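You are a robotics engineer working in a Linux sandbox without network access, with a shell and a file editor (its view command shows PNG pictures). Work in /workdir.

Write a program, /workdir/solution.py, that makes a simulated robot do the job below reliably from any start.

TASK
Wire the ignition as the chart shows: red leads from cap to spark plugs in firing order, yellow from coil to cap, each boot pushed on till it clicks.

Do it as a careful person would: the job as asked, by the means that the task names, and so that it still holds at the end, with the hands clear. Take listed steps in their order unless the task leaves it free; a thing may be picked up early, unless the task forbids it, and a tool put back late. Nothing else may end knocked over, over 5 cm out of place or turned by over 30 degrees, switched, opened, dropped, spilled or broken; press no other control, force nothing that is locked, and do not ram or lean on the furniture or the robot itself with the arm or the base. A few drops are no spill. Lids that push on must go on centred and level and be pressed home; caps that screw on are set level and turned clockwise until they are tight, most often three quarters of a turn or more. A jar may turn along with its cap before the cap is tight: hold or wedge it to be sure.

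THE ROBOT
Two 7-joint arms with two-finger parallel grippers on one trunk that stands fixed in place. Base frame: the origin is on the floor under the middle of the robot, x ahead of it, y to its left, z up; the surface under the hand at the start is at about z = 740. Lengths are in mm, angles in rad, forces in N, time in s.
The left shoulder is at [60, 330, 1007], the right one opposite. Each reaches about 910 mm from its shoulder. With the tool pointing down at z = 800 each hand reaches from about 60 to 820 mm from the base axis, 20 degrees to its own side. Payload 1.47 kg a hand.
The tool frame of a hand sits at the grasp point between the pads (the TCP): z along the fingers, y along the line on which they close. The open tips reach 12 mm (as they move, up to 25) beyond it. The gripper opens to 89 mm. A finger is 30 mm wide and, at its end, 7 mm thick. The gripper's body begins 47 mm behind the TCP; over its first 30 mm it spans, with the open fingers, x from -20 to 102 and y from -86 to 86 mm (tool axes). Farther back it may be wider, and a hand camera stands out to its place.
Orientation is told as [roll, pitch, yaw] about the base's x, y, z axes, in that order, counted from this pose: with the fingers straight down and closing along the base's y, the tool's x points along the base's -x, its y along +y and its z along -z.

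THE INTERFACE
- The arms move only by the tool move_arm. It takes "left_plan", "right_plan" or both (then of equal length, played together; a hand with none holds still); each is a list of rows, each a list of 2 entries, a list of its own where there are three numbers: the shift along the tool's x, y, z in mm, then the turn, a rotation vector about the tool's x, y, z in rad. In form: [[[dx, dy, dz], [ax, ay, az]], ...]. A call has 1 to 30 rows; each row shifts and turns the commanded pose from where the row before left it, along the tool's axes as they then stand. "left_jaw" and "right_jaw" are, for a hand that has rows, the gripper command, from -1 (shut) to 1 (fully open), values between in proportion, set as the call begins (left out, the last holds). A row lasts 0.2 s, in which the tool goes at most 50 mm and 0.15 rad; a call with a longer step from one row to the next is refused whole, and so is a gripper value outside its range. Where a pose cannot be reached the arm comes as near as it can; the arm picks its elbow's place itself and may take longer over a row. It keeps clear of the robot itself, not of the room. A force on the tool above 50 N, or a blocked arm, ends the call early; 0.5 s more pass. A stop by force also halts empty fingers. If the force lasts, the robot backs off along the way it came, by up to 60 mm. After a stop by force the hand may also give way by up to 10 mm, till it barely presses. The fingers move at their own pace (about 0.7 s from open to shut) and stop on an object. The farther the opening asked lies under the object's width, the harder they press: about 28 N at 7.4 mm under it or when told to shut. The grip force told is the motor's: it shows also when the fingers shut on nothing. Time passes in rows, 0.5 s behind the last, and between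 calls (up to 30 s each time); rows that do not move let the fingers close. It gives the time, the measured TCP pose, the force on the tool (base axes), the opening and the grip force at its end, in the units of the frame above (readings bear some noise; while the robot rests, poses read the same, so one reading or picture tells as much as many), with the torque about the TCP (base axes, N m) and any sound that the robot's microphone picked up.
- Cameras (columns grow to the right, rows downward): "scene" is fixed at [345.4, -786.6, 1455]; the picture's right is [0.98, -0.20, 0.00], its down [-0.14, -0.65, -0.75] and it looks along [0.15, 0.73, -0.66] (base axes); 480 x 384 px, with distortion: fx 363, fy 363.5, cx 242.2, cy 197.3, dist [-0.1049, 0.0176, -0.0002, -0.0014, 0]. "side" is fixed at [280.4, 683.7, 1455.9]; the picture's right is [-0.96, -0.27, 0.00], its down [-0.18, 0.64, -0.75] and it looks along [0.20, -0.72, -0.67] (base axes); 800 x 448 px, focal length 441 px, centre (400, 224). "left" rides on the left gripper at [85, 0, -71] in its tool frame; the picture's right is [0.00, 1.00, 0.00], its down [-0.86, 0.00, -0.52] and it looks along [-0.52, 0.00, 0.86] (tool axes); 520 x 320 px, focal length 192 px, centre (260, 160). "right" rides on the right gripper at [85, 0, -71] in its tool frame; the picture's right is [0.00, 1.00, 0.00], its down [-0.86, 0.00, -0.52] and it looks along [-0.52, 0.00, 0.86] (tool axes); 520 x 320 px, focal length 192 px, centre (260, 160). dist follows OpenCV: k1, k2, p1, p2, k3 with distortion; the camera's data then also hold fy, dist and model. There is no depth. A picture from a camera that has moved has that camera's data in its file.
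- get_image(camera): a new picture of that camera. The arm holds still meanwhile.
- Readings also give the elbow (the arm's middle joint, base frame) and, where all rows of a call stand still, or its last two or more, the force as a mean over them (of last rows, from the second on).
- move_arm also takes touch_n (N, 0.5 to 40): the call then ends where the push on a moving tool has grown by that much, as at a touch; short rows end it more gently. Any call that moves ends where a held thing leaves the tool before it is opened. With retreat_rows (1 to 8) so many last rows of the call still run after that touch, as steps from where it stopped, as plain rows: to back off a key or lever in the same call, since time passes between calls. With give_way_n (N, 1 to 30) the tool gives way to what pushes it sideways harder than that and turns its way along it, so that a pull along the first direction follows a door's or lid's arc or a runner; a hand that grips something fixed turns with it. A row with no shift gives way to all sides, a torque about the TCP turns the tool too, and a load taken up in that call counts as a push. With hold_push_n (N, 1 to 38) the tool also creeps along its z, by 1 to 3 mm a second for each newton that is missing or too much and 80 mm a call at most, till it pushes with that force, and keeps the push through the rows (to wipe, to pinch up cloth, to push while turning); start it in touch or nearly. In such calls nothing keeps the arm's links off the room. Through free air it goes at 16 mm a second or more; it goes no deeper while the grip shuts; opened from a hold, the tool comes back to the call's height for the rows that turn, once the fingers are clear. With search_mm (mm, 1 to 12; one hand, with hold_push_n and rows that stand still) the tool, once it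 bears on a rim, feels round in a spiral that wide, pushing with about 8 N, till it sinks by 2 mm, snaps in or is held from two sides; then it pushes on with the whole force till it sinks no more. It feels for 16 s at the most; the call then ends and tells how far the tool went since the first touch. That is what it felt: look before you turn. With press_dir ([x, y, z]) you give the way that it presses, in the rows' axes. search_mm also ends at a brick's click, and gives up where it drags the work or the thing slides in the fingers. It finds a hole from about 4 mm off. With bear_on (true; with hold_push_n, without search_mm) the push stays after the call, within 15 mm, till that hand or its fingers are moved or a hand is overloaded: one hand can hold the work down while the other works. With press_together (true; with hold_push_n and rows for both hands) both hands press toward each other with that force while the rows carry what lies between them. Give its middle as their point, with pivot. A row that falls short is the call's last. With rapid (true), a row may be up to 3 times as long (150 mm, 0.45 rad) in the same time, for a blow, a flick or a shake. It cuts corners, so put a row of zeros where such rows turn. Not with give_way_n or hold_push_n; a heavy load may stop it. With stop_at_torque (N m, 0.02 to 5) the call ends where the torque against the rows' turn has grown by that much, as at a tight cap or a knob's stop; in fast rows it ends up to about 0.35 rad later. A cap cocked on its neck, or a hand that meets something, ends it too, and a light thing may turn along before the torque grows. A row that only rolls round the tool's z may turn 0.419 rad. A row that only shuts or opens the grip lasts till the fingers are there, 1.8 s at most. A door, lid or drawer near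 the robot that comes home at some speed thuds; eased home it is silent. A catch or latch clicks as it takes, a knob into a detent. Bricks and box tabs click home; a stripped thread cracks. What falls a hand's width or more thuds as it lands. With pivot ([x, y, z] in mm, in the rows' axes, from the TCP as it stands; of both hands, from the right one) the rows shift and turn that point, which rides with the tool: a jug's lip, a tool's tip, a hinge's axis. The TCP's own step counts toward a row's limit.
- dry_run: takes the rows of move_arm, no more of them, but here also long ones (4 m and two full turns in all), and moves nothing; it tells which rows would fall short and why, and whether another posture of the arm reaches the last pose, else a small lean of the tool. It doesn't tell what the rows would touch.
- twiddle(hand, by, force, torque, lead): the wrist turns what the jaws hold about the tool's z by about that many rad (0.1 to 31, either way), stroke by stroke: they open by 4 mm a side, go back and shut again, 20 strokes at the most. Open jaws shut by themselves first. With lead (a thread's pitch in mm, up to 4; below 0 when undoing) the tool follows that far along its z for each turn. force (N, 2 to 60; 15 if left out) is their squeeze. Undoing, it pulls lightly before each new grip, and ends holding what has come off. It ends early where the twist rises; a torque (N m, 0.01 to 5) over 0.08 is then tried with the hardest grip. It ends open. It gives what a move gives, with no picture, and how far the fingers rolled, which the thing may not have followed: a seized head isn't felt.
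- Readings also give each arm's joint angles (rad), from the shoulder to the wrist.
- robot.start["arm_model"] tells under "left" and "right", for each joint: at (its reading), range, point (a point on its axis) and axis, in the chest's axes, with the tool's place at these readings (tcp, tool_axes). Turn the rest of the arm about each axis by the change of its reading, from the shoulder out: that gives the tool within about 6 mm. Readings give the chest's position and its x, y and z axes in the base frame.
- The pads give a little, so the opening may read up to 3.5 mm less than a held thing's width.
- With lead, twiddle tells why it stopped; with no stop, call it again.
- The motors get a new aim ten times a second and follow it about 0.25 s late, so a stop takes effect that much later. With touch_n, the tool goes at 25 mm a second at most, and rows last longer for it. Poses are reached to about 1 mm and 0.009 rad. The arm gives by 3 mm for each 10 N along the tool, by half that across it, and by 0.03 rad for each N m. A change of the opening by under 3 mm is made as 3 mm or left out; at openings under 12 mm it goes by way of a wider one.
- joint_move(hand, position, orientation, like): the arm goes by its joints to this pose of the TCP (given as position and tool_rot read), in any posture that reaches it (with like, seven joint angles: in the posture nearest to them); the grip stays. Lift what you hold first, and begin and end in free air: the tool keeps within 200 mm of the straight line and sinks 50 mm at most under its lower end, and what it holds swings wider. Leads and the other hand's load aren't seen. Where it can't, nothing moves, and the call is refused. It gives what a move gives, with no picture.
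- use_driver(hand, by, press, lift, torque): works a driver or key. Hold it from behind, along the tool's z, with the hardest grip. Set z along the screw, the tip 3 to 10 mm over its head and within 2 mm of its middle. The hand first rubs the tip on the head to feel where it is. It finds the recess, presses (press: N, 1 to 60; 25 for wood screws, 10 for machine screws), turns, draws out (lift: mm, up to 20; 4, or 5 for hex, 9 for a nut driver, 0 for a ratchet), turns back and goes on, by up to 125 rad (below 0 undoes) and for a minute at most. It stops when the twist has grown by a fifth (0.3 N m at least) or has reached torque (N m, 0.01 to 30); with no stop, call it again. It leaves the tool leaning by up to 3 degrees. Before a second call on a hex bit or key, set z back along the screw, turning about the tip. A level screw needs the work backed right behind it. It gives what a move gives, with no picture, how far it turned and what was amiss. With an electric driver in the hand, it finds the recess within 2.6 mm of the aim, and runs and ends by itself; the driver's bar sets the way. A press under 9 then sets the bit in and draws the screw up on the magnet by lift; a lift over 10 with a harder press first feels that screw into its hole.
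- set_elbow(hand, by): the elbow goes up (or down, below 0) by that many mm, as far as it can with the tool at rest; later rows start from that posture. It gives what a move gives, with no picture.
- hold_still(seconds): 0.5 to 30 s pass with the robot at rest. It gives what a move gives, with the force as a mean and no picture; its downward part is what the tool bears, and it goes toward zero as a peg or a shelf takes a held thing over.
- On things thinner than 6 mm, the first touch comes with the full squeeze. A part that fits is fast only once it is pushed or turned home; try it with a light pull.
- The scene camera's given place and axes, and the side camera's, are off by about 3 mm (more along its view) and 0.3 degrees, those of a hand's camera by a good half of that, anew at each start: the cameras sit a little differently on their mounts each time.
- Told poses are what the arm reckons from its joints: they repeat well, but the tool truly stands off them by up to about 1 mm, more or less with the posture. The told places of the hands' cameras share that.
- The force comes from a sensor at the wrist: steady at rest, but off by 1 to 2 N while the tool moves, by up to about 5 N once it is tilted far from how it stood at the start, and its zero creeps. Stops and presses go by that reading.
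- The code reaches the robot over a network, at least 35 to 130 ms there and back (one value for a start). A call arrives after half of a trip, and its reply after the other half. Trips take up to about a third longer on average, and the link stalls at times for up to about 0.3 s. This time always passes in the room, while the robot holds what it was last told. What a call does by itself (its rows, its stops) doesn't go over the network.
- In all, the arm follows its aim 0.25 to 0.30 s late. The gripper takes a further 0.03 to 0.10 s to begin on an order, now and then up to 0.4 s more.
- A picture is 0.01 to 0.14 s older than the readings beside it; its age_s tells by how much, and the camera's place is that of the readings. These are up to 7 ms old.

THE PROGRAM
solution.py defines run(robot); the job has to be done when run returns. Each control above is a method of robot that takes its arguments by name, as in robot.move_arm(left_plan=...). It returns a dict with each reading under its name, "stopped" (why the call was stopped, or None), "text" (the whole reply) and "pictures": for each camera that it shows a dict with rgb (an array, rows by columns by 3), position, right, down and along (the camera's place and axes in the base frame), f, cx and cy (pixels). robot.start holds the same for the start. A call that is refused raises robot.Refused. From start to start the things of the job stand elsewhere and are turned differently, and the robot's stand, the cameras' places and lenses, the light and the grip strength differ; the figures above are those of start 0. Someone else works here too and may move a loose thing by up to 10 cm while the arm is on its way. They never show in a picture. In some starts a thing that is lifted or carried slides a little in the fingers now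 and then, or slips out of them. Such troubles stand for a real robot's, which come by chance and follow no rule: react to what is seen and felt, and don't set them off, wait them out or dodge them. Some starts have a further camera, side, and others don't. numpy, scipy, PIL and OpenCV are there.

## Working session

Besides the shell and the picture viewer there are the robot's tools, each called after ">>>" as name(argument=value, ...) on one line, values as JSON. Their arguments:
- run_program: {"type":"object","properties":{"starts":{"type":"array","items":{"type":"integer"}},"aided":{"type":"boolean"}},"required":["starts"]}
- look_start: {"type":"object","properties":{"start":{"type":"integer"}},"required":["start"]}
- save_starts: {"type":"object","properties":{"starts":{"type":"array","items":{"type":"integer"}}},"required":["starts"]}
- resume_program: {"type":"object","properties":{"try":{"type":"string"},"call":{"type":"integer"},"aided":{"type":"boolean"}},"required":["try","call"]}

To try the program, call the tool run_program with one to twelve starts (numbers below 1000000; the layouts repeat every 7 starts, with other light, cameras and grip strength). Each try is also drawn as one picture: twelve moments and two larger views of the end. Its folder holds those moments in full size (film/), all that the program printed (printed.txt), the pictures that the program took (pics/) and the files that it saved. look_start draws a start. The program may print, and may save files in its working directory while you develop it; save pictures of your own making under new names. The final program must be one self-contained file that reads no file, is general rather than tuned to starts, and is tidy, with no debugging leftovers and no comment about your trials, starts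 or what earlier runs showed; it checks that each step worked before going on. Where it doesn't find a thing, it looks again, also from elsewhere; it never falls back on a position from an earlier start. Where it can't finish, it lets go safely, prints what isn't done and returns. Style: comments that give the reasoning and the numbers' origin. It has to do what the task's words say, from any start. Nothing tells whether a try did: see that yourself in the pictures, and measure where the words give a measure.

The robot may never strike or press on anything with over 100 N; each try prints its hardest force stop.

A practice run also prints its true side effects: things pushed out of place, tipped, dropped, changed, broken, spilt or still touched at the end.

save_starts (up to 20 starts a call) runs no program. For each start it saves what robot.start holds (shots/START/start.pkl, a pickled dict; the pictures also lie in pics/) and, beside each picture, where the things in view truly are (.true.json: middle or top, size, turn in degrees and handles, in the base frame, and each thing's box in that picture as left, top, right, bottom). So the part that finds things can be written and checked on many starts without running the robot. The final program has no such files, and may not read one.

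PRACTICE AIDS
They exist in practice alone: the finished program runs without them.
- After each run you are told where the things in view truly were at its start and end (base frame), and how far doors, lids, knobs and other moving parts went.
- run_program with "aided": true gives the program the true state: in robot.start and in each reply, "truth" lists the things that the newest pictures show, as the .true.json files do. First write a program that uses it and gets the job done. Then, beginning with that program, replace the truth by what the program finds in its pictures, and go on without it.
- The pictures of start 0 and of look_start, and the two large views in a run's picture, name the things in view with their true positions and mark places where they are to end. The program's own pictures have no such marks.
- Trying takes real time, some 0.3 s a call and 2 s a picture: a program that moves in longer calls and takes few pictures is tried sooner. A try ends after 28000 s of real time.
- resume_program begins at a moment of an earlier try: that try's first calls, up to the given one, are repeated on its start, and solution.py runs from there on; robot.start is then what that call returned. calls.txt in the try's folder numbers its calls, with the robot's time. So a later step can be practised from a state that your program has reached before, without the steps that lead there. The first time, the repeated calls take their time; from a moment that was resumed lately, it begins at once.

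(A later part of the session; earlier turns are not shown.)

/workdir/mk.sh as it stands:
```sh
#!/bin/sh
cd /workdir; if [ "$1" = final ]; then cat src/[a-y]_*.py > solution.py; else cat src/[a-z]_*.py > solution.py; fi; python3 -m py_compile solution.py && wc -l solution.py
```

```bash
cd /workdir && ./mk.sh && python3 -c "import solution" && cat src/d_hands.py src/z_dev.py
```

```text
1607 solution.py


# ---------------------------------------------------------------------------------- the hands

# A pose is (x, y, z, yaw, lean, roll) of the TCP. At lean 0 the fingers point down; a lean swings
# them forward, toward the yaw, with the camera on top. A roll then tips the hand to its right.
SIDE = {'left': 1.0, 'right': -1.0}
FLIP = np.diag([1.0, -1, -1])                   # the tool's axes at yaw, lean and roll 0
TOLD_ZERO = np.diag([-1.0, 1, -1])              # and at the robot's own zero
OPEN = 30.0                 # for looking and letting go
ROUND_BOOT = 25.0           # 3 mm to spare on each side, so slim between neighbours
ROUND_CABLE = 15.0
FULL_GAP = 88.8
TIP_Z, TIP_HALF = 24.5, 15.0                    # end and half width of a nearly shut finger

# Boxes round the hand at that opening, in the tool's frame: pads, fingers, knuckles (two), body,
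# camera, the box under the body, wrist.
HAND_BOXES = np.array([
    [(-15, -22, 10), (15, 22, 25)], [(-17, -29, -22), (17, 29, 10)], [(-20, -48, -34), (20, 48, -22)],
    [(-22, -62, -47), (22, 62, -34)], [(-38, -62, -170), (38, 62, -47)], [(30, -22, -135), (108, 22, -65)],
    [(-60, -25, -125), (-35, 25, -90)], [(-48, -48, -320), (48, 48, -170)]], float)


def make_pose(position, yaw, lean, roll=0.0):
    return np.array([*position, yaw, lean, roll], float)


def moved(pose, shift, turn=0.0):
    return pose + make_pose(shift, turn, 0)


def tool_axes(pose):
    return Rotation.from_euler('ZXY', [pose[3], pose[5], -pose[4]], degrees=True).as_matrix() @ FLIP


def between(poses, step, turn):
    """Poses along the straight legs through these, the first left out, in steps no larger than given.
    Each entry may also hold a pose for each hand; the two then keep in step."""
    result = []
    for a, b in zip(poses, poses[1:]):
        count = np.linalg.norm(np.reshape(b - a, (-1, 2, 3)), axis=2) / [step, turn]
        result += list(np.linspace(a, b, int(np.ceil(max(count.max(), 1))) + 1)[1:])
    return result


def hand_meets(points, poses, margin=5.0):
    """Whether the hand comes this near to any of the points on its way through the poses."""
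    for pose in between([poses[0], *poses], 20.0, 10.0):
        local = (points[np.linalg.norm(points - pose[:3], axis=1) < 330] - pose[:3]) @ tool_axes(pose)
        if np.any(np.all((local[:, None] > HAND_BOXES[:, 0] - margin) & (local[:, None] < HAND_BOXES[:, 1] + margin), -1)):
            return True
    return False


def looking_at(spot, yaw, height, lean):
    """The pose that has the camera this high over the table and the spot 50 rows over its middle."""
    ahead = height * np.tan(np.radians(lean - 31.0 + 14.5))    # the camera looks 31 degrees under the fingers
    pose = make_pose((*(spot - ahead * heading(yaw))[:2], TABLE_Z + height), yaw, lean)
    return moved(pose, -tool_axes(pose) @ [85.0, 0, -71.0])


class Arm:
    """Foresees how an arm follows a route. The robot takes each row with the least joint motion, so
    the posture at the outset decides whether a joint runs into its limit or the wrist flips over."""

    # Postures for a hand over the table at yaw 0, with the elbow swung from far in to far out.
    POSTURES = np.linspace([-0.1, -0.9, 0.5, 2.4, 0.3, 1.2, 0.2], [2.2, -1.3, -0.6, 2.3, -1.1, 2.0, 1.5], 8)

    def __init__(self, start, hand):
        model, chest, origin = start['arm_model'][hand], np.array(start['chest axes']), start['chest position']
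        self.zero, self.limits = np.array(model['at']), np.transpose(model['range'])
        self.points, self.axes = model['point'] @ chest + origin, unit(model['axis'] @ chest)
        self.tcp, self.tool = model['tcp'] @ chest + origin, (model['tool_axes'] @ chest).T

    def toward(self, joints, pose):
        """One Newton step for each of these postures. Also gives how far each was off, and its elbow."""
        turn, shift, points, axes = np.eye(3)[None], np.zeros((len(joints), 3)), [], []
        for point, axis, angle in zip(self.points, self.axes, (joints - self.zero).T):
            points.append(turn @ point + shift)
            axes.append(np.broadcast_to(turn @ axis, shift.shape))
            turn = turn @ Rotation.from_rotvec(np.outer(angle, axis)).as_matrix()
            shift = points[-1] - turn @ point
        tcp, points, axes = turn @ self.tcp + shift, np.stack(points, 1), np.stack(axes, 1)
        twist = Rotation.from_matrix(tool_axes(pose) @ np.swapaxes(turn @ self.tool, 1, 2)).as_rotvec()
        error = np.hstack([(pose[:3] - tcp) / 1000, twist])[..., None]
        rates = np.concatenate([np.cross(axes, tcp[:, None] - points) / 1000, axes], 2)
        change = rates @ np.linalg.solve(np.swapaxes(rates, 1, 2) @ rates + 1e-5 * np.eye(6), error)
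        return np.clip(joints + change[..., 0], *self.limits), np.linalg.norm(error[:, :3, 0], axis=1) * 1000, points[:, 3]

    def postures(self, pose):
        joints = self.POSTURES
        for _ in range(8):
            joints = self.toward(joints, pose)[0]
        return joints

    def margins(self, joints, poses):
        """For each posture at the first pose, the least room (rad) that is left on the way through the
        others: to a limit, to a straight elbow, and for the elbow to the trunk and the table. A straight
        wrist counts as little room, since it makes the outcome unsure."""
        least = np.full(len(joints), 0.35)      # more room than this is no better
        for pose in between(poses, 40.0, 7.5):
            joints, miss, elbow = self.toward(self.toward(joints, pose)[0], pose)
            least = np.min([least, *(joints - self.limits[0]).T, *(self.limits[1] - joints).T, joints[:, 3] - 0.6, 0.1 + abs(joints[:, 5]) / 3,
                            (np.hypot(*elbow.T[:2]) - 200) / 200, (elbow[:, 2] - TABLE_Z - 180) / 200, (20 - miss) / 20], axis=0)
            if least.max() <= 0:
                break
        return least


class Hands:
    """Moves the two hands through poses and keeps the newest readings."""

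    def __init__(self, robot):
        self.robot, self.reply = robot, robot.start
        self.arms = {hand: Arm(robot.start, hand) for hand in SIDE}
        self.side_shift = {hand: 0.0 for hand in SIDE}
        # The wrists start half a turn from yaw 0, each wound its own way.
        self.yaw = {'left': -170.0, 'right': 170.0}
        self.latched = False    # a boot snaps as it goes on and pops as it comes off: which was heard last

    def pose(self, hand):
        axes = Rotation.from_euler('xyz', self.reply[hand + '_tool_rot']).as_matrix() @ TOLD_ZERO
        yaw, roll, pitch = Rotation.from_matrix(axes @ FLIP).as_euler('ZXY', degrees=True)
        return make_pose(self.reply[hand + '_position'], self.yaw[hand] + wrap(yaw - self.yaw[hand]), -pitch, roll)

    def gap(self, hand):
        return self.reply[hand + '_finger_gap']

    def force(self, hand):
        return np.linalg.norm(self.reply[hand + '_wrist_force'])

    def rows(self, hand, poses):
        poses = [self.pose(hand), *poses]
        return [[((b[:3] - a[:3]) @ tool_axes(a)).tolist(), Rotation.from_matrix(tool_axes(a).T @ tool_axes(b)).as_rotvec().tolist()]
                for a, b in zip(poses, poses[1:])]

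    def call(self, control, **arguments):
        """One call that moves; tells whether it ran to its end."""
        try:
            self.reply = control(**arguments)
        except self.robot.Refused as refusal:
            raise Trouble(f'the robot refused: {refusal}') from refusal
        for hand in SIDE:
            self.yaw[hand] = self.pose(hand)[3]
        sound = str(self.reply.get('heard'))
        if 'snap' in sound or 'pop' in sound:
            self.latched = sound.rfind('snap') > sound.rfind('pop')
        return not self.reply['stopped']

    def move_both(self, routes, gap=None, step=45.0, **options):
        """Each hand named goes through its poses, leg by leg together. Tells whether all arrived."""
        legs = max(map(len, routes.values()))
        stations = [[self.pose(hand), *route] + [route[-1]] * (legs - len(route)) for hand, route in routes.items()]
        path = np.array(between(np.swapaxes(stations, 0, 1), step, 7.5))    # a row may turn 0.15 rad
        if gap is not None:
            options.update({hand + '_jaw': 2 * gap / FULL_GAP - 1 for hand in routes})
        for first in range(0, len(path), 20):   # under half a turn a call, so the yaw can be followed
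            part = dict(zip(routes, np.swapaxes(path[first:first + 20], 0, 1)))
            if not self.play(part, options):
                # An arm that merely lags, with nothing pushing on it, gets a second call to catch up.
                rest = between([np.array([self.pose(hand) for hand in part]), path[first:first + 20][-1]], step, 7.5)
                lags = len(rest) <= 3 and all(self.force(hand) < 8 for hand in part)
                if self.reply['stopped'] or 'touch_n' in options or not lags or not self.play(dict(zip(part, np.swapaxes(rest, 0, 1))), options):
                    return False
        return True

    def play(self, paths, options):
        """Poses are reached to 1 mm and half a degree; 4 off means that the arm is held up or at a limit."""
        return (self.call(self.robot.move_arm, **{hand + '_plan': self.rows(hand, path) for hand, path in paths.items()}, **options)
                and all(np.abs(self.pose(hand) - path[-1]).max() < 4 for hand, path in paths.items()))

    def move(self, hand, *poses, **options):
        return self.move_both({hand: poses}, **options)

    def shift(self, hand, shift, **options):
        return self.move(hand, moved(self.pose(hand), shift), **options)

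    def press(self, hand, line, way, latched):
        """Pushes or pulls a boot along the line through this pose till it is latched or unlatched, and eases off.

        The catch takes 10 to 18 N, and the arm gives by 1 mm for each 2 N. It also sags by half as much, which
        would cock the boot; so each step of 3 mm takes the hand back to the line too."""
        commanded = start = self.pose(hand)
        for _ in range(12):
            now = self.pose(hand)
            if self.latched == latched or self.force(hand) > 26 or (now - start)[:3] @ way > 14:
                break
            goal = moved(line, ((now - line)[:3] @ way + 3) * way)
            commanded = commanded + goal - now
            if not self.step(hand, goal):
                return
        self.step(hand, 2 * self.pose(hand) - commanded)    # else the arm would lunge on once it lets go

    def step(self, hand, goal):
        return self.call(self.robot.move_arm, **{hand + '_plan': self.rows(hand, between([self.pose(hand), goal], 8.0, 3.0))})

    def set_gap(self, hand, gap):
        self.call(self.robot.move_arm, **{hand + '_plan': [[[0, 0, 0], [0, 0, 0]]], hand + '_jaw': 2 * gap / FULL_GAP - 1})

    def posture_for(self, hand, route):
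        """The joint angles, at the present pose, from which this route is best followed; None if it cannot be."""
        arm, pose = self.arms[hand], self.pose(hand)
        postures = np.vstack([self.reply[hand + '_joint angles'], arm.postures(pose)])
        margins = arm.margins(postures, [pose, *route])
        # A change of posture has to be worth its while.
        best = np.argmax(np.where(margins > 0.08, margins - 0.12 * np.abs(postures - postures[0]).max(1).clip(0, 1.2), -1))
        return postures[best] if margins[best] > 0.08 else None

    def take_posture(self, hand, joints):
        """Swings the elbow round; the hand has to be high over the table."""
        if joints is not None and np.abs(joints - self.reply[hand + '_joint angles']).max() > 0.1:
            with suppress(Trouble):
                self.call(self.robot.joint_move, hand=hand, position=list(self.reply[hand + '_position']),
                          orientation=list(self.reply[hand + '_tool_rot']), like=joints.tolist())

    def picture(self, hand):
        return self.robot.get_image(camera=hand)['pictures'][hand]

    def view(self, hand):
        return View(self.picture(hand), self.side_shift[hand])


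# ---- development hooks
import builtins, pickle, time
np.set_printoptions(precision=1, suppress=True, linewidth=160)
RESUME = None
_st = open('state.txt', 'w'); _log = open('log.txt', 'w'); _n = [0]; _H = [None]
def print(*a):
    builtins.print('%4.0f' % (_H[0].reply['time_s'] if _H[0] else 0), *a, file=_log, flush=True)
    if str(a[0]).startswith(('Trying', 'Giving', 'Not done', 'All', 'A boot')): builtins.print(*a)
_call = Hands.call
def call(self, c, **k):
    _H[0] = self; ok = _call(self, c, **k)
    if 'like' in k: print('      joint_move', k['hand'], np.round(self.reply[k['hand'] + '_joint angles'], 2).tolist())
    r = self.reply
    if (r['stopped'] and 'as much as was asked' not in r['stopped']) or r.get('heard'): print('      stop', r['stopped'], r.get('heard'))
    return ok
Hands.call = call
_mb = Hands.move_both
def move_both(self, routes, *a, **k):
    ok = _mb(self, routes, *a, **k)
    for h, ps in routes.items():
        e = self.pose(h) - ps[-1]; e[3] = wrap(e[3])
        if (not self.reply['stopped'] and np.abs(e).max() > 3) or VERBOSE: print('      OFF', h, ps[-1], e, np.round(self.reply[h + '_joint angles'], 2).tolist(), self.reply[h + '_wrist_force'])
    return ok
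VERBOSE = 0
Hands.move_both = move_both
def picture(self, hand):
    r = self.robot.get_image(camera=hand)
    if r.get('truth'):
        T = [t for t in r['truth'] if 'boot' in t['name']]; p = self.pose(hand)
        if T and self.gap(hand) < 22:
            t = min(T, key=lambda t: np.linalg.norm(t['centre'] - p[:3])); d = t['centre'] - p[:3]
            print('      held', np.array([d @ heading(p[3]), d @ heading(p[3] + 90), d[2]]), 'tilt', t['tilt'])
    return r['pictures'][hand]
Hands.picture = picture
_survey = Job.survey
def survey(self):
    P = self.panel
    builtins.print('%4.0f' % self.hands.reply['time_s'], 'STATE', repr(dict(t=round(self.hands.reply['time_s'], 1), panel=[round(float(x), 2) for x in (*P.origin[:2], P.yaw, TABLE_Z, P.mark)], table=[float(x) for x in self.table],
        shift={h: round(float(x), 2) for h, x in self.hands.side_shift.items()}, filled=[s.filled for s in self.sockets], yaw={h: round(float(x)) for h, x in self.hands.yaw.items()},
        free={self.sockets.index(s): x.round().tolist() for s, x in self.free_end.items()})), file=_st, flush=True)
    former = self.leads; p = _survey(self); _n[0] += 1
    print('SURVEY', _n[0], ' | '.join(l.colour[0] + '%.0f ' % l.cost + ' '.join('%s(%.0f,%.0f,%.0f)' % (b.kind[0].upper(), *b.middle[:2], b.yaw) for b in l.boots) for l in self.leads))
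    return p
Job.survey = survey
_Scene = Scene.find_leads
def find_leads(self, loose, former=()):
    L = _Scene(self, loose, former)
    xs, ys = np.arange(680, 270, -1.4), np.arange(580, -660, -1.4)
    P = grid(xs, ys, [TABLE_Z + 6]).reshape(len(xs), len(ys), 3)
    w = [(v.sees(P) / np.linalg.norm(P - v.position, axis=-1) ** 30)[..., None] for v in self.views]
    im = sum(v.at(v.rgb, P) * b for v, b in zip(self.views, w)) / (sum(w) + 1e-200); im = np.clip(im[..., ::-1] * 160, 0, 255).astype('u1').copy()
    px = lambda p: (int((580 - p[1]) / 1.4), int((680 - p[0]) / 1.4))
    for i, l in enumerate(L):
        c = [(255, 0, 0), (0, 255, 0), (255, 255, 0), (255, 0, 255), (255, 255, 255), (0, 128, 255), (0, 0, 0)][i % 7]
        for p in l.path[::2]: cv2.circle(im, px(p), 1, c, -1)
        for b in l.boots: cv2.line(im, px(b.rear), px(b.mouth), c, 1); cv2.circle(im, px(b.mouth), 3 + 2 * (b.kind == 'long'), c, 1)
    cv2.putText(im, str(_n[0] + 1), (40, 30), 0, .8, (0, 0, 0), 2); cv2.imwrite('s%02d.jpg' % (_n[0] + 1), im)
    return L
Scene.find_leads = find_leads
_fp = Job.find_panel
def find_panel(self):
    if RESUME:
        _H[0] = self.hands
        self.panel = Panel(*RESUME['panel']); self.table = RESUME['table']; self.hands.side_shift = RESUME['shift']; self.hands.yaw = RESUME['yaw']
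        self.sockets = self.panel.sockets()
        for s, f in zip(self.sockets, RESUME['filled']): s.filled = f
        self.free_end = {self.sockets[k]: np.array(x) for k, x in RESUME['free'].items()}
        return
    _fp(self); print('panel', self.panel.origin, round(self.panel.yaw, 2), round(self.panel.mark, 1), self.table, self.hands.side_shift)
Job.find_panel = find_panel
_pf = Hands.posture_for
def posture_for(self, hand, route):
    t = time.process_time(); q = _pf(self, hand, route)
    if q is None: print('      no reach', hand, route[min(2, len(route) - 1)].round(), route[-1].round(), '%.2f' % (time.process_time() - t))
    return q
Hands.posture_for = posture_for
```

>>> run_program(starts=[35,36,37,39])

```text
start 35: the program ran to its end; ended at 677 s after 390 calls; force stops 0; side effects: none; picture: runs/031_start35/film.png
truly, at the start (base frame, mm): red plug lead middle [321.0, 55.0, 745.0]; short boot middle [326.0, 315.0, 750.0], turned 179.0 degrees; long boot middle [315.0, -214.0, 749.0], turned -1.0 degrees; red plug lead middle [376.0, -128.0, 745.0]; short boot middle [380.0, 132.0, 750.0], turned 179.0 degrees; long boot middle [372.0, -397.0, 749.0], turned -1.0 degrees; red plug lead middle [530.0, 44.0, 745.0]; short boot middle [528.0, 304.0, 750.0], turned 179.0 degrees; long boot middle [529.0, -225.0, 749.0], turned 0.0 degrees; red plug lead middle [489.0, -101.0, 745.0]; short boot middle [549.0, 151.0, 750.0], turned -29.0 degrees; long boot middle [432.0, -364.0, 749.0], turned 168.0 degrees; yellow coil lead middle [579.0, 119.0, 745.0]; short boot middle [613.0, 301.0, 750.0], turned -10.0 degrees; short boot middle [546.0, -63.0, 750.0], turned 167.0 degrees
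truly, at the end (base frame, mm): red plug lead middle [433.0, -16.0, 796.0]; short boot middle [570.0, 40.0, 859.0], turned -91.0 degrees; long boot middle [558.0, -90.0, 802.0], turned -89.0 degrees; red plug lead middle [437.0, -94.0, 786.0]; short boot middle [569.0, -11.0, 838.0], turned -88.0 degrees; long boot middle [560.0, -202.0, 802.0], turned -90.0 degrees; red plug lead middle [442.0, -124.0, 768.0]; short boot middle [570.0, 10.0, 788.0], turned 86.0 degrees; long boot middle [558.0, -258.0, 802.0], turned 96.0 degrees; red plug lead middle [437.0, -33.0, 773.0]; short boot middle [570.0, 60.0, 809.0], turned -64.0 degrees; long boot middle [560.0, -146.0, 802.0], turned -90.0 degrees; yellow coil lead middle [465.0, 88.0, 805.0]; short boot middle [564.0, 155.0, 801.0], turned -72.0 degrees; short boot middle [556.0, 25.0, 823.0], turned -101.0 degrees; black pulley middle [455.0, 845.0, 753.0], turned -90.0 degrees
Trying again: stopped in row 3 (right hand): the held thing left the tool; the commanded pose is now the measured one

start 36: the program ran to its end; ended at 753 s after 407 calls; force stops 0; side effects: none; picture: runs/031_start36/film.png
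truly, at the start (base frame, mm): red plug lead middle [321.0, 43.0, 745.0]; short boot middle [320.0, 303.0, 750.0], turned 180.0 degrees; long boot middle [322.0, -226.0, 749.0], turned 0.0 degrees; red plug lead middle [388.0, -134.0, 745.0]; short boot middle [379.0, 126.0, 750.0], turned -178.0 degrees; long boot middle [397.0, -403.0, 749.0], turned 2.0 degrees; red plug lead middle [547.0, 92.0, 745.0]; short boot middle [527.0, 352.0, 750.0], turned -178.0 degrees; long boot middle [560.0, -176.0, 749.0], turned -3.0 degrees; red plug lead middle [542.0, 34.0, 747.0]; short boot middle [629.0, 278.0, 750.0], turned 157.0 degrees; long boot middle [486.0, -229.0, 749.0], turned -8.0 degrees; yellow coil lead middle [522.0, 15.0, 748.0]; short boot middle [502.0, 199.0, 750.0], turned -174.0 degrees; short boot middle [539.0, -169.0, 750.0], turned -1.0 degrees
truly, at the end (base frame, mm): red plug lead middle [434.0, -16.0, 795.0]; short boot middle [570.0, 40.0, 859.0], turned 89.0 degrees; long boot middle [558.0, -90.0, 801.0], turned -97.0 degrees; red plug lead middle [438.0, -92.0, 784.0]; short boot middle [570.0, -11.0, 838.0], turned 84.0 degrees; long boot middle [560.0, -202.0, 801.0], turned -100.0 degrees; red plug lead middle [443.0, -123.0, 767.0]; short boot middle [570.0, 11.0, 788.0], turned 83.0 degrees; long boot middle [560.0, -258.0, 802.0], turned 97.0 degrees; red plug lead middle [437.0, -32.0, 773.0]; short boot middle [570.0, 60.0, 809.0], turned 78.0 degrees; long boot middle [560.0, -146.0, 802.0], turned -95.0 degrees; yellow coil lead middle [465.0, 88.0, 806.0]; short boot middle [564.0, 155.0, 802.0], turned -80.0 degrees; short boot middle [558.0, 25.0, 823.0], turned -103.0 degrees; friction plate middle [406.0, -879.0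, 757.0], turned -67.0 degrees

start 37: the program ran to its end; ended at 646 s after 382 calls; force stops 0; side effects: none; picture: runs/031_start37/film.png
truly, at the start (base frame, mm): red plug lead middle [330.0, 72.0, 745.0]; short boot middle [339.0, 332.0, 750.0], turned 178.0 degrees; long boot middle [321.0, -197.0, 749.0], turned -2.0 degrees; red plug lead middle [364.0, -95.0, 745.0]; short boot middle [364.0, 165.0, 750.0], turned 180.0 degrees; long boot middle [364.0, -364.0, 749.0], turned 0.0 degrees; red plug lead middle [413.0, 31.0, 745.0]; short boot middle [386.0, 289.0, 750.0], turned -174.0 degrees; long boot middle [441.0, -237.0, 749.0], turned 6.0 degrees; red plug lead middle [537.0, -104.0, 747.0]; short boot middle [451.0, 139.0, 750.0], turned -141.0 degrees; long boot middle [557.0, -368.0, 749.0], turned -5.0 degrees; yellow coil lead middle [531.0, 82.0, 745.0]; short boot middle [575.0, 262.0, 750.0], turned 168.0 degrees; short boot middle [473.0, -93.0, 750.0], turned -21.0 degrees
truly, at the end (base frame, mm): red plug lead middle [434.0, -17.0, 796.0]; short boot middle [570.0, 40.0, 859.0], turned 87.0 degrees; long boot middle [560.0, -90.0, 801.0], turned -96.0 degrees; red plug lead middle [436.0, -93.0, 786.0]; short boot middle [570.0, -11.0, 838.0], turned -79.0 degrees; long boot middle [558.0, -202.0, 802.0], turned -91.0 degrees; red plug lead middle [436.0, -43.0, 774.0]; short boot middle [570.0, 60.0, 809.0], turned -74.0 degrees; long boot middle [560.0, -146.0, 802.0], turned -92.0 degrees; red plug lead middle [443.0, -118.0, 767.0]; short boot middle [570.0, 11.0, 788.0], turned 85.0 degrees; long boot middle [559.0, -258.0, 802.0], turned 98.0 degrees; yellow coil lead middle [465.0, 88.0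, 809.0]; short boot middle [564.0, 155.0, 802.0], turned -92.0 degrees; short boot middle [558.0, 25.0, 823.0], turned -94.0 degrees; friction plate middle [406.0, -879.0, 757.0], turned -67.0 degrees

start 39: the program ran to its end; ended at 758 s after 414 calls; force stops 0; side effects: none; picture: runs/031_start39/film.png
truly, at the start (base frame, mm): red plug lead middle [341.0, 123.0, 745.0]; short boot middle [344.0, 383.0, 750.0], turned 179.0 degrees; long boot middle [337.0, -146.0, 749.0], turned -1.0 degrees; red plug lead middle [415.0, -154.0, 745.0]; short boot middle [405.0, 106.0, 750.0], turned -178.0 degrees; long boot middle [427.0, -422.0, 749.0], turned 2.0 degrees; red plug lead middle [462.0, 20.0, 747.0]; short boot middle [405.0, 273.0, 749.0], turned 7.0 degrees; long boot middle [556.0, -231.0, 750.0], turned -140.0 degrees; red plug lead middle [532.0, 45.0, 748.0]; short boot middle [575.0, 300.0, 750.0], turned 177.0 degrees; long boot middle [456.0, -213.0, 749.0], turned -20.0 degrees; yellow coil lead middle [536.0, 61.0, 745.0]; short boot middle [466.0, 231.0, 750.0], turned -154.0 degrees; short boot middle [580.0, -118.0, 750.0], turned 9.0 degrees
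truly, at the end (base frame, mm): red plug lead middle [433.0, -16.0, 798.0]; short boot middle [570.0, 40.0, 859.0], turned 86.0 degrees; long boot middle [558.0, -90.0, 801.0], turned -98.0 degrees; red plug lead middle [436.0, -92.0, 788.0]; short boot middle [570.0, -11.0, 838.0], turned 84.0 degrees; long boot middle [559.0, -202.0, 802.0], turned -95.0 degrees; red plug lead middle [436.0, -34.0, 782.0]; short boot middle [570.0, 61.0, 810.0], turned 89.0 degrees; long boot middle [559.0, -146.0, 802.0], turned 89.0 degrees; red plug lead middle [444.0, -115.0, 768.0]; short boot middle [570.0, 11.0, 788.0], turned 86.0 degrees; long boot middle [560.0, -258.0, 802.0], turned 89.0 degrees; yellow coil lead middle [465.0, 90.0, 808.0]; short boot middle [563.0, 155.0, 802.0], turned -90.0 degrees; short boot middle [558.0, 26.0, 823.0], turned -96.0 degrees; friction plate middle [406.0, -879.0, 757.0], turned -67.0 degrees
```

```bash
cd /workdir && cat lg.sh; for s in 35 36; do echo == $s; grep -v -E "sunk|push |later|ahead|SURVEY|snap|joint_move" runs/031_start$s/log.txt | cut -c1-170; done
```

```text
#!/bin/sh
# lg.sh RUN FROM TO
awk -v a=${2:-0} -v b=${3:-9999} '$1>=a && $1<=b' runs/$1*/log.txt | sed 's/stopped in row [0-9]* //; s/the force on the tool changed by as much as was asked; the commanded pose now lies on the row.s line, as far along as the tool got/touch/; s/np.float64//g; s/array//g' | cut -c1-${4:-215}
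== 35
  19       OFF left [ 330.  540. 1000.    0.   30.    0.] [-1.5 -0.4 -3.5  0.1  0.1 -0.5] [-0.22, -0.91, -0.59, 2.74, -0.16, 0.8, -0.62] [-1.1, 0.3, -0.1]
  25 panel [560.4  23.8 740. ] 0.29 22.2 (np.float64(292.0), np.float64(-642.0), np.float64(534.0)) {'left': np.float64(-0.2809573361081957), 'right': np.float64(1.404786
  36 lift left yellow short [613. 301.] by short  [614. 305.] 80 0.0 [349. 479. 768. 166.]
  96 drag right red long [ 316. -217.] by long  [ 316. -221.] -90 0.0 [ 336. -421.  768.  -90.]
 124 lift right red short [549. 152.] by long  [ 434. -371.] -101 0.0 [ 427. -421.  768.  -90.]
 174       no reach left [528. 309. 766.  89.   0.   0.] [470. 127. 768.  90.   0.   0.] 0.03
 174       no reach right [528. 309. 766.  89.   0.   0.] [470. 127. 768.  90.   0.   0.] 0.01
 180 lift left red long [ 530. -227.] by short  [528. 309.] 89 0.0 [470. 187. 768.  90.]
 240 drag right red long [ 489. -347.] by long  [ 490. -351.] -86 0.0 [ 473. -421.  768.  -90.]
 262 plug [('left', 'cap tower for plug 4', array([472., 115., 750.]), 92)]
 298 plug [('right', 'plug 4', array([ 480., -428.,  749.]), -68)]
 331 plug [('left', 'cap tower for plug 2', array([428., 114., 750.]), 90)]
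 366 plug [('right', 'plug 2', array([ 418., -352.,  749.]), -70)]
 401 plug [('left', 'cap tower for plug 3', array([380., 132., 750.]), 88)]
 432 drag right red long [ 373. -401.] by long  [ 380. -427.] -76 0.0 [ 488. -407.  768.  -68.]
 453 plug [('right', 'plug 3', array([ 478., -384.,  749.]), -54)]
 460       stop stopped in row 3 (right hand): the held thing left the tool; the commanded pose is now the measured one None
 460 Trying again: stopped in row 3 (right hand): the held thing left the tool; the commanded pose is now the measured one
 469 plug [('right', 'plug 3', array([ 476., -386.,  749.]), -55)]
 504 plug [('left', 'cap tower for plug 1', array([324., 114., 750.]), 90)]
 533 plug [('right', 'plug 1', array([ 327., -359.,  749.]), -99)]
 569 lift left yellow short [353. 473.] by short  [349. 473.] 168 0.0 [389. 457. 768.  84.]
 623 plug [('left', 'coil', array([389., 451., 750.]), 83), ('right', "cap's middle tower", array([356.,  83., 750.]), -95)]
== 36
  28 panel [561.9  25.  740. ] 0.28 22.2 (np.float64(292.0), np.float64(-640.0), np.float64(538.0)) {'left': np.float64(0.730489073881395), 'right': np.float64(-0.8428720
  40 lift left yellow short [501. 199.] by short  [501. 203.] 97 0.0 [351. 480. 768. 166.]
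 102 drag right red long [ 323. -225.] by long  [ 323. -229.] -90 0.0 [ 336. -420.  768.  -90.]
 130 drag left red short [321. 114.] by short  [321. 118.] 91 0.0 [333. 128. 768.  90.]
 150 drag right red long [ 398. -403.] by long  [ 398. -407.] -87 0.0 [ 382. -420.  768.  -90.]
 170 lift right red long [ 485. -228.] by long  [ 481. -255.] -98 0.0 [ 428. -443.  768.  -90.]
 228 drag left red short [412. 113.] by short raised [412. 117.] 92 0.0 [425. 128. 774.  90.]
 242       no reach left [525. 356. 766.  94.   0.   0.] [471. 129. 768.  90.   0.   0.] 0.04
 242       no reach right [525. 356. 766.  94.   0.   0.] [471. 129. 768.  90.   0.   0.] 0.02
 247 lift left red long [ 559. -175.] by short  [525. 356.] 94 0.0 [471. 189. 768.  90.]
 300       no reach left [473. 192. 766.  86.   0.   0.] [471. 129. 768.  90.   0.   0.] 0.03
 308 lift right red long [ 439. -336.] by short  [473. 192.] 86 0.0 [471. 129. 768.  90.]
 365 plug [('left', 'cap tower for plug 4', array([470., 124., 750.]), 91)]
 400 plug [('right', 'plug 4', array([ 481., -415.,  749.]), -64)]
 434 plug [('left', 'cap tower for plug 2', array([425., 127., 750.]), 93)]
 469 plug [('right', 'plug 2', array([ 420., -356.,  749.]), -77)]
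 505 plug [('left', 'cap tower for plug 3', array([380., 114., 750.]), 91)]
 540 plug [('right', 'plug 3', array([ 383., -403.,  749.]), -78)]
 576 plug [('left', 'cap tower for plug 1', array([334., 126., 750.]), 90)]
 606 plug [('right', 'plug 1', array([ 329., -357.,  749.]), -100)]
 642 lift left yellow short [352. 477.] by short  [349. 478.] 165 0.0 [390. 458. 768.  84.]
 698 plug [('left', 'coil', array([389., 458., 750.]), 83), ('right', "cap's middle tower", array([354.,  88., 750.]), -95)]
```

View /workdir/runs/031_start39/film.png

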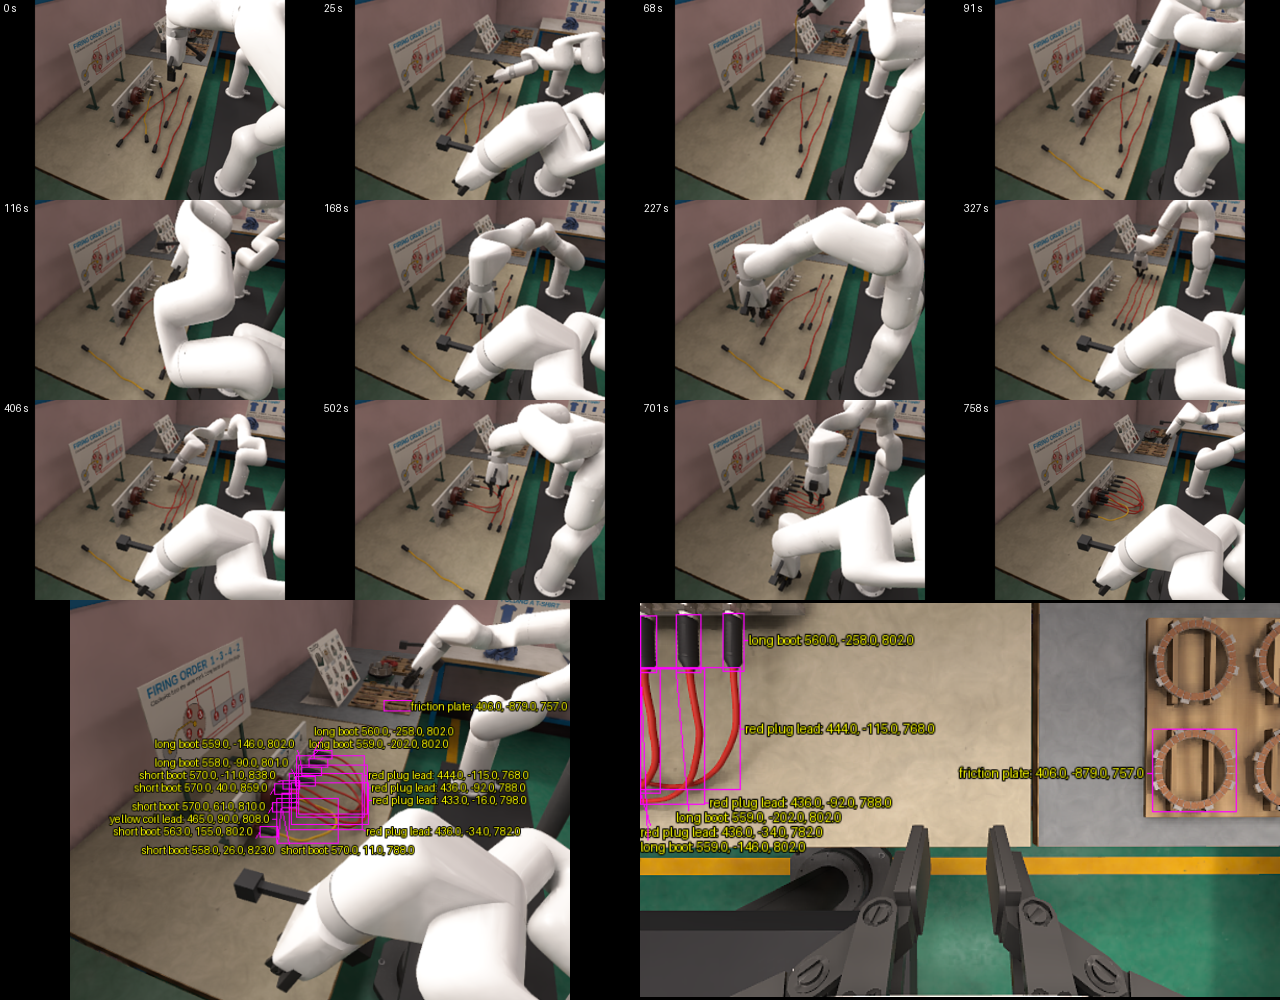

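>>> run_program(starts=[34,38,40,42,43,44,46,49])

```text
start 34: the program ran to its end; ended at 927 s after 536 calls; force stops 0; side effects: none; picture: runs/032_start34/film.png
truly, at the start (base frame, mm): red plug lead middle [347.0, 41.0, 745.0]; short boot middle [373.0, 300.0, 750.0], turned 174.0 degrees; long boot middle [321.0, -227.0, 749.0], turned -6.0 degrees; red plug lead middle [397.0, -94.0, 745.0]; short boot middle [395.0, 166.0, 750.0], turned -179.0 degrees; long boot middle [401.0, -363.0, 749.0], turned 1.0 degrees; red plug lead middle [422.0, 29.0, 745.0]; short boot middle [423.0, 289.0, 750.0], turned 180.0 degrees; long boot middle [422.0, -240.0, 749.0], turned 0.0 degrees; red plug lead middle [537.0, -144.0, 745.0]; short boot middle [552.0, 116.0, 750.0], turned 177.0 degrees; long boot middle [523.0, -412.0, 749.0], turned -3.0 degrees; yellow coil lead middle [598.0, 142.0, 745.0]; short boot middle [569.0, 325.0, 750.0], turned 9.0 degrees; short boot middle [626.0, -41.0, 750.0], turned -171.0 degrees
truly, at the end (base frame, mm): red plug lead middle [433.0, -16.0, 796.0]; short boot middle [570.0, 41.0, 859.0], turned 85.0 degrees; long boot middle [558.0, -90.0, 802.0], turned -94.0 degrees; red plug lead middle [436.0, -93.0, 787.0]; short boot middle [570.0, -11.0, 838.0], turned 90.0 degrees; long boot middle [559.0, -202.0, 802.0], turned -94.0 degrees; red plug lead middle [435.0, -43.0, 773.0]; short boot middle [570.0, 60.0, 809.0], turned -58.0 degrees; long boot middle [558.0, -146.0, 802.0], turned -92.0 degrees; red plug lead middle [442.0, -117.0, 767.0]; short boot middle [570.0, 10.0, 788.0], turned 85.0 degrees; long boot middle [558.0, -258.0, 802.0], turned -96.0 degrees; yellow coil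 lead middle [466.0, 88.0, 806.0]; short boot middle [564.0, 155.0, 802.0], turned -101.0 degrees; short boot middle [558.0, 25.0, 824.0], turned -96.0 degrees; black pulley middle [455.0, 845.0, 753.0], turned -90.0 degrees
Trying again: stopped in row 17 (left hand): the force on the tool changed by as much as was asked; the commanded pose now lies on the row's line, as far along as the tool got
Trying again: stopped in row 5 (right hand): the held thing left the tool; the commanded pose is now the measured one
Trying again: stopped in row 2 (left hand): the held thing left the tool; the commanded pose is now the measured one

start 38: the program ran to its end; ended at 680 s after 400 calls; force stops 0; side effects: none; picture: runs/032_start38/film.png
truly, at the start (base frame, mm): red plug lead middle [319.0, 9.0, 745.0]; short boot middle [317.0, 269.0, 750.0], turned -180.0 degrees; long boot middle [321.0, -260.0, 749.0], turned 1.0 degrees; red plug lead middle [375.0, -91.0, 745.0]; short boot middle [384.0, 169.0, 750.0], turned 178.0 degrees; long boot middle [367.0, -360.0, 749.0], turned -2.0 degrees; red plug lead middle [562.0, -98.0, 745.0]; short boot middle [571.0, 162.0, 750.0], turned 178.0 degrees; long boot middle [552.0, -367.0, 749.0], turned -4.0 degrees; red plug lead middle [461.0, -13.0, 745.0]; short boot middle [463.0, 247.0, 750.0], turned 180.0 degrees; long boot middle [461.0, -282.0, 749.0], turned 0.0 degrees; yellow coil lead middle [529.0, -76.0, 745.0]; short boot middle [516.0, 109.0, 750.0], turned 7.0 degrees; short boot middle [537.0, -261.0, 750.0], turned 5.0 degrees
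truly, at the end (base frame, mm): red plug lead middle [433.0, -16.0, 798.0]; short boot middle [570.0, 41.0, 859.0], turned -91.0 degrees; long boot middle [559.0, -90.0, 802.0], turned -90.0 degrees; red plug lead middle [437.0, -93.0, 785.0]; short boot middle [570.0, -11.0, 838.0], turned -73.0 degrees; long boot middle [560.0, -202.0, 802.0], turned -92.0 degrees; red plug lead middle [443.0, -122.0, 766.0]; short boot middle [570.0, 11.0, 788.0], turned 84.0 degrees; long boot middle [560.0, -258.0, 802.0], turned 92.0 degrees; red plug lead middle [436.0, -32.0, 773.0]; short boot middle [570.0, 60.0, 809.0], turned -69.0 degrees; long boot middle [560.0, -146.0, 802.0], turned -92.0 degrees; yellow coil lead middle [466.0, 94.0, 816.0]; short boot middle [563.0, 155.0, 802.0], turned 87.0 degrees; short boot middle [558.0, 25.0, 824.0], turned 88.0 degrees; black pulley middle [455.0, 845.0, 753.0], turned -90.0 degrees

start 40: the program ran to its end; ended at 699 s after 408 calls; force stops 0; side effects: none; picture: runs/032_start40/film.png
truly, at the start (base frame, mm): red plug lead middle [323.0, -75.0, 745.0]; short boot middle [320.0, 185.0, 750.0], turned -179.0 degrees; long boot middle [327.0, -344.0, 749.0], turned 1.0 degrees; red plug lead middle [367.0, -97.0, 745.0]; short boot middle [372.0, 163.0, 750.0], turned 179.0 degrees; long boot middle [363.0, -366.0, 749.0], turned -1.0 degrees; red plug lead middle [428.0, -84.0, 745.0]; short boot middle [416.0, 175.0, 750.0], turned -175.0 degrees; long boot middle [434.0, -353.0, 749.0], turned 1.0 degrees; red plug lead middle [541.0, -117.0, 745.0]; short boot middle [449.0, 125.0, 749.0], turned -153.0 degrees; long boot middle [595.0, -379.0, 749.0], turned 6.0 degrees; yellow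 coil lead middle [551.0, 120.0, 745.0]; short boot middle [498.0, 296.0, 750.0], turned -161.0 degrees; short boot middle [595.0, -60.0, 750.0], turned 14.0 degrees
truly, at the end (base frame, mm): red plug lead middle [434.0, -16.0, 797.0]; short boot middle [570.0, 41.0, 859.0], turned -94.0 degrees; long boot middle [560.0, -90.0, 802.0], turned -92.0 degrees; red plug lead middle [436.0, -93.0, 786.0]; short boot middle [570.0, -11.0, 838.0], turned 86.0 degrees; long boot middle [559.0, -202.0, 802.0], turned -96.0 degrees; red plug lead middle [435.0, -41.0, 774.0]; short boot middle [570.0, 60.0, 810.0], turned 92.0 degrees; long boot middle [559.0, -146.0, 801.0], turned -103.0 degrees; red plug lead middle [442.0, -111.0, 769.0]; short boot middle [570.0, 11.0, 788.0], turned -87.0 degrees; long boot middle [559.0, -258.0, 802.0], turned -90.0 degrees; yellow coil lead middle [465.0, 88.0, 807.0]; short boot middle [564.0, 155.0, 802.0], turned -84.0 degrees; short boot middle [558.0, 26.0, 823.0], turned -104.0 degrees; black pulley middle [455.0, 845.0, 753.0], turned -90.0 degrees

start 42: the program ran to its end; ended at 669 s after 383 calls; force stops 0; side effects: none; picture: runs/032_start42/film.png
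truly, at the start (base frame, mm): red plug lead middle [321.0, 55.0, 745.0]; short boot middle [326.0, 315.0, 750.0], turned 179.0 degrees; long boot middle [315.0, -214.0, 749.0], turned -1.0 degrees; red plug lead middle [376.0, -128.0, 745.0]; short boot middle [380.0, 132.0, 750.0], turned 179.0 degrees; long boot middle [372.0, -397.0, 749.0], turned -1.0 degrees; red plug lead middle [530.0, 45.0, 745.0]; short boot middle [528.0, 305.0, 750.0], turned 179.0 degrees; long boot middle [529.0, -225.0, 749.0], turned 0.0 degrees; red plug lead middle [489.0, -101.0, 745.0]; short boot middle [549.0, 151.0, 750.0], turned -29.0 degrees; long boot middle [432.0, -364.0, 749.0], turned 168.0 degrees; yellow coil lead middle [579.0, 119.0, 745.0]; short boot middle [613.0, 301.0, 750.0], turned -9.0 degrees; short boot middle [546.0, -63.0, 750.0], turned 167.0 degrees
truly, at the end (base frame, mm): red plug lead middle [435.0, -16.0, 796.0]; short boot middle [570.0, 41.0, 859.0], turned 84.0 degrees; long boot middle [560.0, -90.0, 802.0], turned -92.0 degrees; red plug lead middle [437.0, -92.0, 785.0]; short boot middle [570.0, -11.0, 838.0], turned 76.0 degrees; long boot middle [559.0, -202.0, 802.0], turned -94.0 degrees; red plug lead middle [443.0, -123.0, 768.0]; short boot middle [570.0, 11.0, 788.0], turned 85.0 degrees; long boot middle [559.0, -258.0, 802.0], turned 90.0 degrees; red plug lead middle [436.0, -33.0, 773.0]; short boot middle [570.0, 60.0, 809.0], turned -63.0 degrees; long boot middle [559.0, -146.0, 802.0], turned -91.0 degrees; yellow coil lead middle [465.0, 89.0, 806.0]; short boot middle [564.0, 155.0, 802.0], turned -86.0 degrees; short boot middle [558.0, 26.0, 823.0], turned -96.0 degrees; friction plate middle [406.0, -879.0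, 757.0], turned -67.0 degrees

start 43: the program ran to its end; ended at 789 s after 424 calls; force stops 0; side effects: none; picture: runs/032_start43/film.png
truly, at the start (base frame, mm): red plug lead middle [321.0, 43.0, 745.0]; short boot middle [320.0, 303.0, 750.0], turned 180.0 degrees; long boot middle [322.0, -226.0, 749.0], turned 0.0 degrees; red plug lead middle [388.0, -134.0, 745.0]; short boot middle [379.0, 126.0, 750.0], turned -178.0 degrees; long boot middle [397.0, -403.0, 749.0], turned 2.0 degrees; red plug lead middle [547.0, 92.0, 745.0]; short boot middle [527.0, 352.0, 750.0], turned -178.0 degrees; long boot middle [560.0, -176.0, 749.0], turned -3.0 degrees; red plug lead middle [542.0, 34.0, 747.0]; short boot middle [629.0, 278.0, 750.0], turned 157.0 degrees; long boot middle [486.0, -229.0, 749.0], turned -8.0 degrees; yellow coil lead middle [522.0, 15.0, 748.0]; short boot middle [502.0, 199.0, 750.0], turned -174.0 degrees; short boot middle [539.0, -169.0, 750.0], turned -1.0 degrees
truly, at the end (base frame, mm): red plug lead middle [433.0, -18.0, 795.0]; short boot middle [570.0, 41.0, 859.0], turned -80.0 degrees; long boot middle [559.0, -90.0, 802.0], turned -91.0 degrees; red plug lead middle [436.0, -95.0, 785.0]; short boot middle [569.0, -11.0, 838.0], turned 75.0 degrees; long boot middle [558.0, -202.0, 802.0], turned -91.0 degrees; red plug lead middle [443.0, -124.0, 770.0]; short boot middle [570.0, 10.0, 789.0], turned 94.0 degrees; long boot middle [559.0, -258.0, 802.0], turned 92.0 degrees; red plug lead middle [436.0, -35.0, 773.0]; short boot middle [570.0, 60.0, 809.0], turned -76.0 degrees; long boot middle [559.0, -146.0, 802.0], turned -90.0 degrees; yellow coil lead middle [465.0, 87.0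, 806.0]; short boot middle [564.0, 155.0, 801.0], turned -70.0 degrees; short boot middle [557.0, 25.0, 823.0], turned -96.0 degrees; friction plate middle [406.0, -879.0, 757.0], turned -67.0 degrees

start 44: the program ran to its end; ended at 659 s after 389 calls; force stops 0; side effects: none; picture: runs/032_start44/film.png
truly, at the start (base frame, mm): red plug lead middle [330.0, 72.0, 745.0]; short boot middle [339.0, 332.0, 750.0], turned 178.0 degrees; long boot middle [320.0, -197.0, 749.0], turned -2.0 degrees; red plug lead middle [364.0, -95.0, 745.0]; short boot middle [364.0, 165.0, 750.0], turned 180.0 degrees; long boot middle [364.0, -364.0, 749.0], turned 0.0 degrees; red plug lead middle [413.0, 31.0, 745.0]; short boot middle [387.0, 289.0, 750.0], turned -174.0 degrees; long boot middle [441.0, -237.0, 749.0], turned 6.0 degrees; red plug lead middle [537.0, -104.0, 747.0]; short boot middle [451.0, 139.0, 750.0], turned -141.0 degrees; long boot middle [557.0, -368.0, 749.0], turned -5.0 degrees; yellow coil lead middle [531.0, 82.0, 745.0]; short boot middle [575.0, 262.0, 750.0], turned 168.0 degrees; short boot middle [473.0, -93.0, 750.0], turned -21.0 degrees
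truly, at the end (base frame, mm): red plug lead middle [433.0, -15.0, 797.0]; short boot middle [570.0, 41.0, 859.0], turned 83.0 degrees; long boot middle [558.0, -90.0, 801.0], turned -96.0 degrees; red plug lead middle [436.0, -93.0, 785.0]; short boot middle [570.0, -11.0, 838.0], turned -11.0 degrees; long boot middle [558.0, -202.0, 802.0], turned -91.0 degrees; red plug lead middle [435.0, -40.0, 773.0]; short boot middle [570.0, 60.0, 809.0], turned 75.0 degrees; long boot middle [558.0, -146.0, 801.0], turned -96.0 degrees; red plug lead middle [442.0, -118.0, 767.0]; short boot middle [570.0, 10.0, 788.0], turned 85.0 degrees; long boot middle [558.0, -258.0, 802.0], turned 98.0 degrees; yellow coil lead middle [465.0, 88.0, 808.0]; short boot middle [564.0, 155.0, 802.0], turned -82.0 degrees; short boot middle [558.0, 25.0, 824.0], turned -98.0 degrees; friction plate middle [406.0, -879.0, 757.0], turned -68.0 degrees
Trying again: stopped in row 3 (right hand): the held thing left the tool; the commanded pose is now the measured one

start 46: the program ran to its end; ended at 734 s after 408 calls; force stops 0; side effects: none; picture: runs/032_start46/film.png
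truly, at the start (base frame, mm): red plug lead middle [341.0, 123.0, 745.0]; short boot middle [344.0, 383.0, 750.0], turned 179.0 degrees; long boot middle [337.0, -146.0, 749.0], turned -1.0 degrees; red plug lead middle [415.0, -154.0, 745.0]; short boot middle [405.0, 106.0, 750.0], turned -178.0 degrees; long boot middle [427.0, -422.0, 749.0], turned 2.0 degrees; red plug lead middle [462.0, 20.0, 747.0]; short boot middle [405.0, 273.0, 749.0], turned 7.0 degrees; long boot middle [556.0, -231.0, 750.0], turned -140.0 degrees; red plug lead middle [532.0, 45.0, 748.0]; short boot middle [575.0, 300.0, 750.0], turned 177.0 degrees; long boot middle [456.0, -213.0, 749.0], turned -20.0 degrees; yellow coil lead middle [536.0, 61.0, 745.0]; short boot middle [466.0, 231.0, 750.0], turned -154.0 degrees; short boot middle [580.0, -118.0, 750.0], turned 9.0 degrees
truly, at the end (base frame, mm): red plug lead middle [434.0, -15.0, 796.0]; short boot middle [570.0, 41.0, 859.0], turned -75.0 degrees; long boot middle [560.0, -90.0, 802.0], turned -92.0 degrees; red plug lead middle [436.0, -92.0, 785.0]; short boot middle [570.0, -11.0, 838.0], turned 78.0 degrees; long boot middle [558.0, -202.0, 801.0], turned -96.0 degrees; red plug lead middle [436.0, -40.0, 774.0]; short boot middle [570.0, 60.0, 809.0], turned 82.0 degrees; long boot middle [558.0, -146.0, 801.0], turned -98.0 degrees; red plug lead middle [443.0, -117.0, 768.0]; short boot middle [570.0, 11.0, 788.0], turned 88.0 degrees; long boot middle [560.0, -258.0, 802.0], turned 92.0 degrees; yellow coil lead middle [465.0, 90.0, 807.0]; short boot middle [564.0, 155.0, 802.0], turned -86.0 degrees; short boot middle [558.0, 26.0, 823.0], turned -98.0 degrees; black pulley middle [455.0, 845.0, 753.0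], turned -90.0 degrees

start 49: the program ran to its end; ended at 847 s after 497 calls; force stops 0; side effects: none; picture: runs/032_start49/film.png
truly, at the start (base frame, mm): red plug lead middle [321.0, 55.0, 745.0]; short boot middle [326.0, 315.0, 750.0], turned 179.0 degrees; long boot middle [315.0, -214.0, 749.0], turned -1.0 degrees; red plug lead middle [376.0, -128.0, 745.0]; short boot middle [380.0, 132.0, 750.0], turned 179.0 degrees; long boot middle [372.0, -397.0, 749.0], turned -1.0 degrees; red plug lead middle [530.0, 45.0, 745.0]; short boot middle [528.0, 305.0, 750.0], turned 179.0 degrees; long boot middle [529.0, -225.0, 749.0], turned 0.0 degrees; red plug lead middle [489.0, -101.0, 745.0]; short boot middle [549.0, 151.0, 750.0], turned -29.0 degrees; long boot middle [432.0, -364.0, 749.0], turned 168.0 degrees; yellow coil lead middle [579.0, 119.0, 745.0]; short boot middle [613.0, 301.0, 750.0], turned -9.0 degrees; short boot middle [546.0, -63.0, 750.0], turned 167.0 degrees
truly, at the end (base frame, mm): red plug lead middle [433.0, -19.0, 795.0]; short boot middle [570.0, 40.0, 859.0], turned 79.0 degrees; long boot middle [558.0, -90.0, 801.0], turned -94.0 degrees; red plug lead middle [436.0, -94.0, 786.0]; short boot middle [570.0, -11.0, 838.0], turned -80.0 degrees; long boot middle [559.0, -202.0, 802.0], turned -90.0 degrees; red plug lead middle [442.0, -124.0, 771.0]; short boot middle [569.0, 10.0, 789.0], turned 93.0 degrees; long boot middle [559.0, -258.0, 802.0], turned 92.0 degrees; red plug lead middle [436.0, -46.0, 778.0]; short boot middle [570.0, 60.0, 809.0], turned -95.0 degrees; long boot middle [560.0, -146.0, 802.0], turned 91.0 degrees; yellow coil lead middle [466.0, 88.0, 807.0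]; short boot middle [564.0, 155.0, 802.0], turned -89.0 degrees; short boot middle [558.0, 25.0, 824.0], turned -97.0 degrees; black pulley middle [455.0, 845.0, 753.0], turned -90.0 degrees
Trying again: stopped in row 3 (right hand): the held thing left the tool; the commanded pose is now the measured one
```

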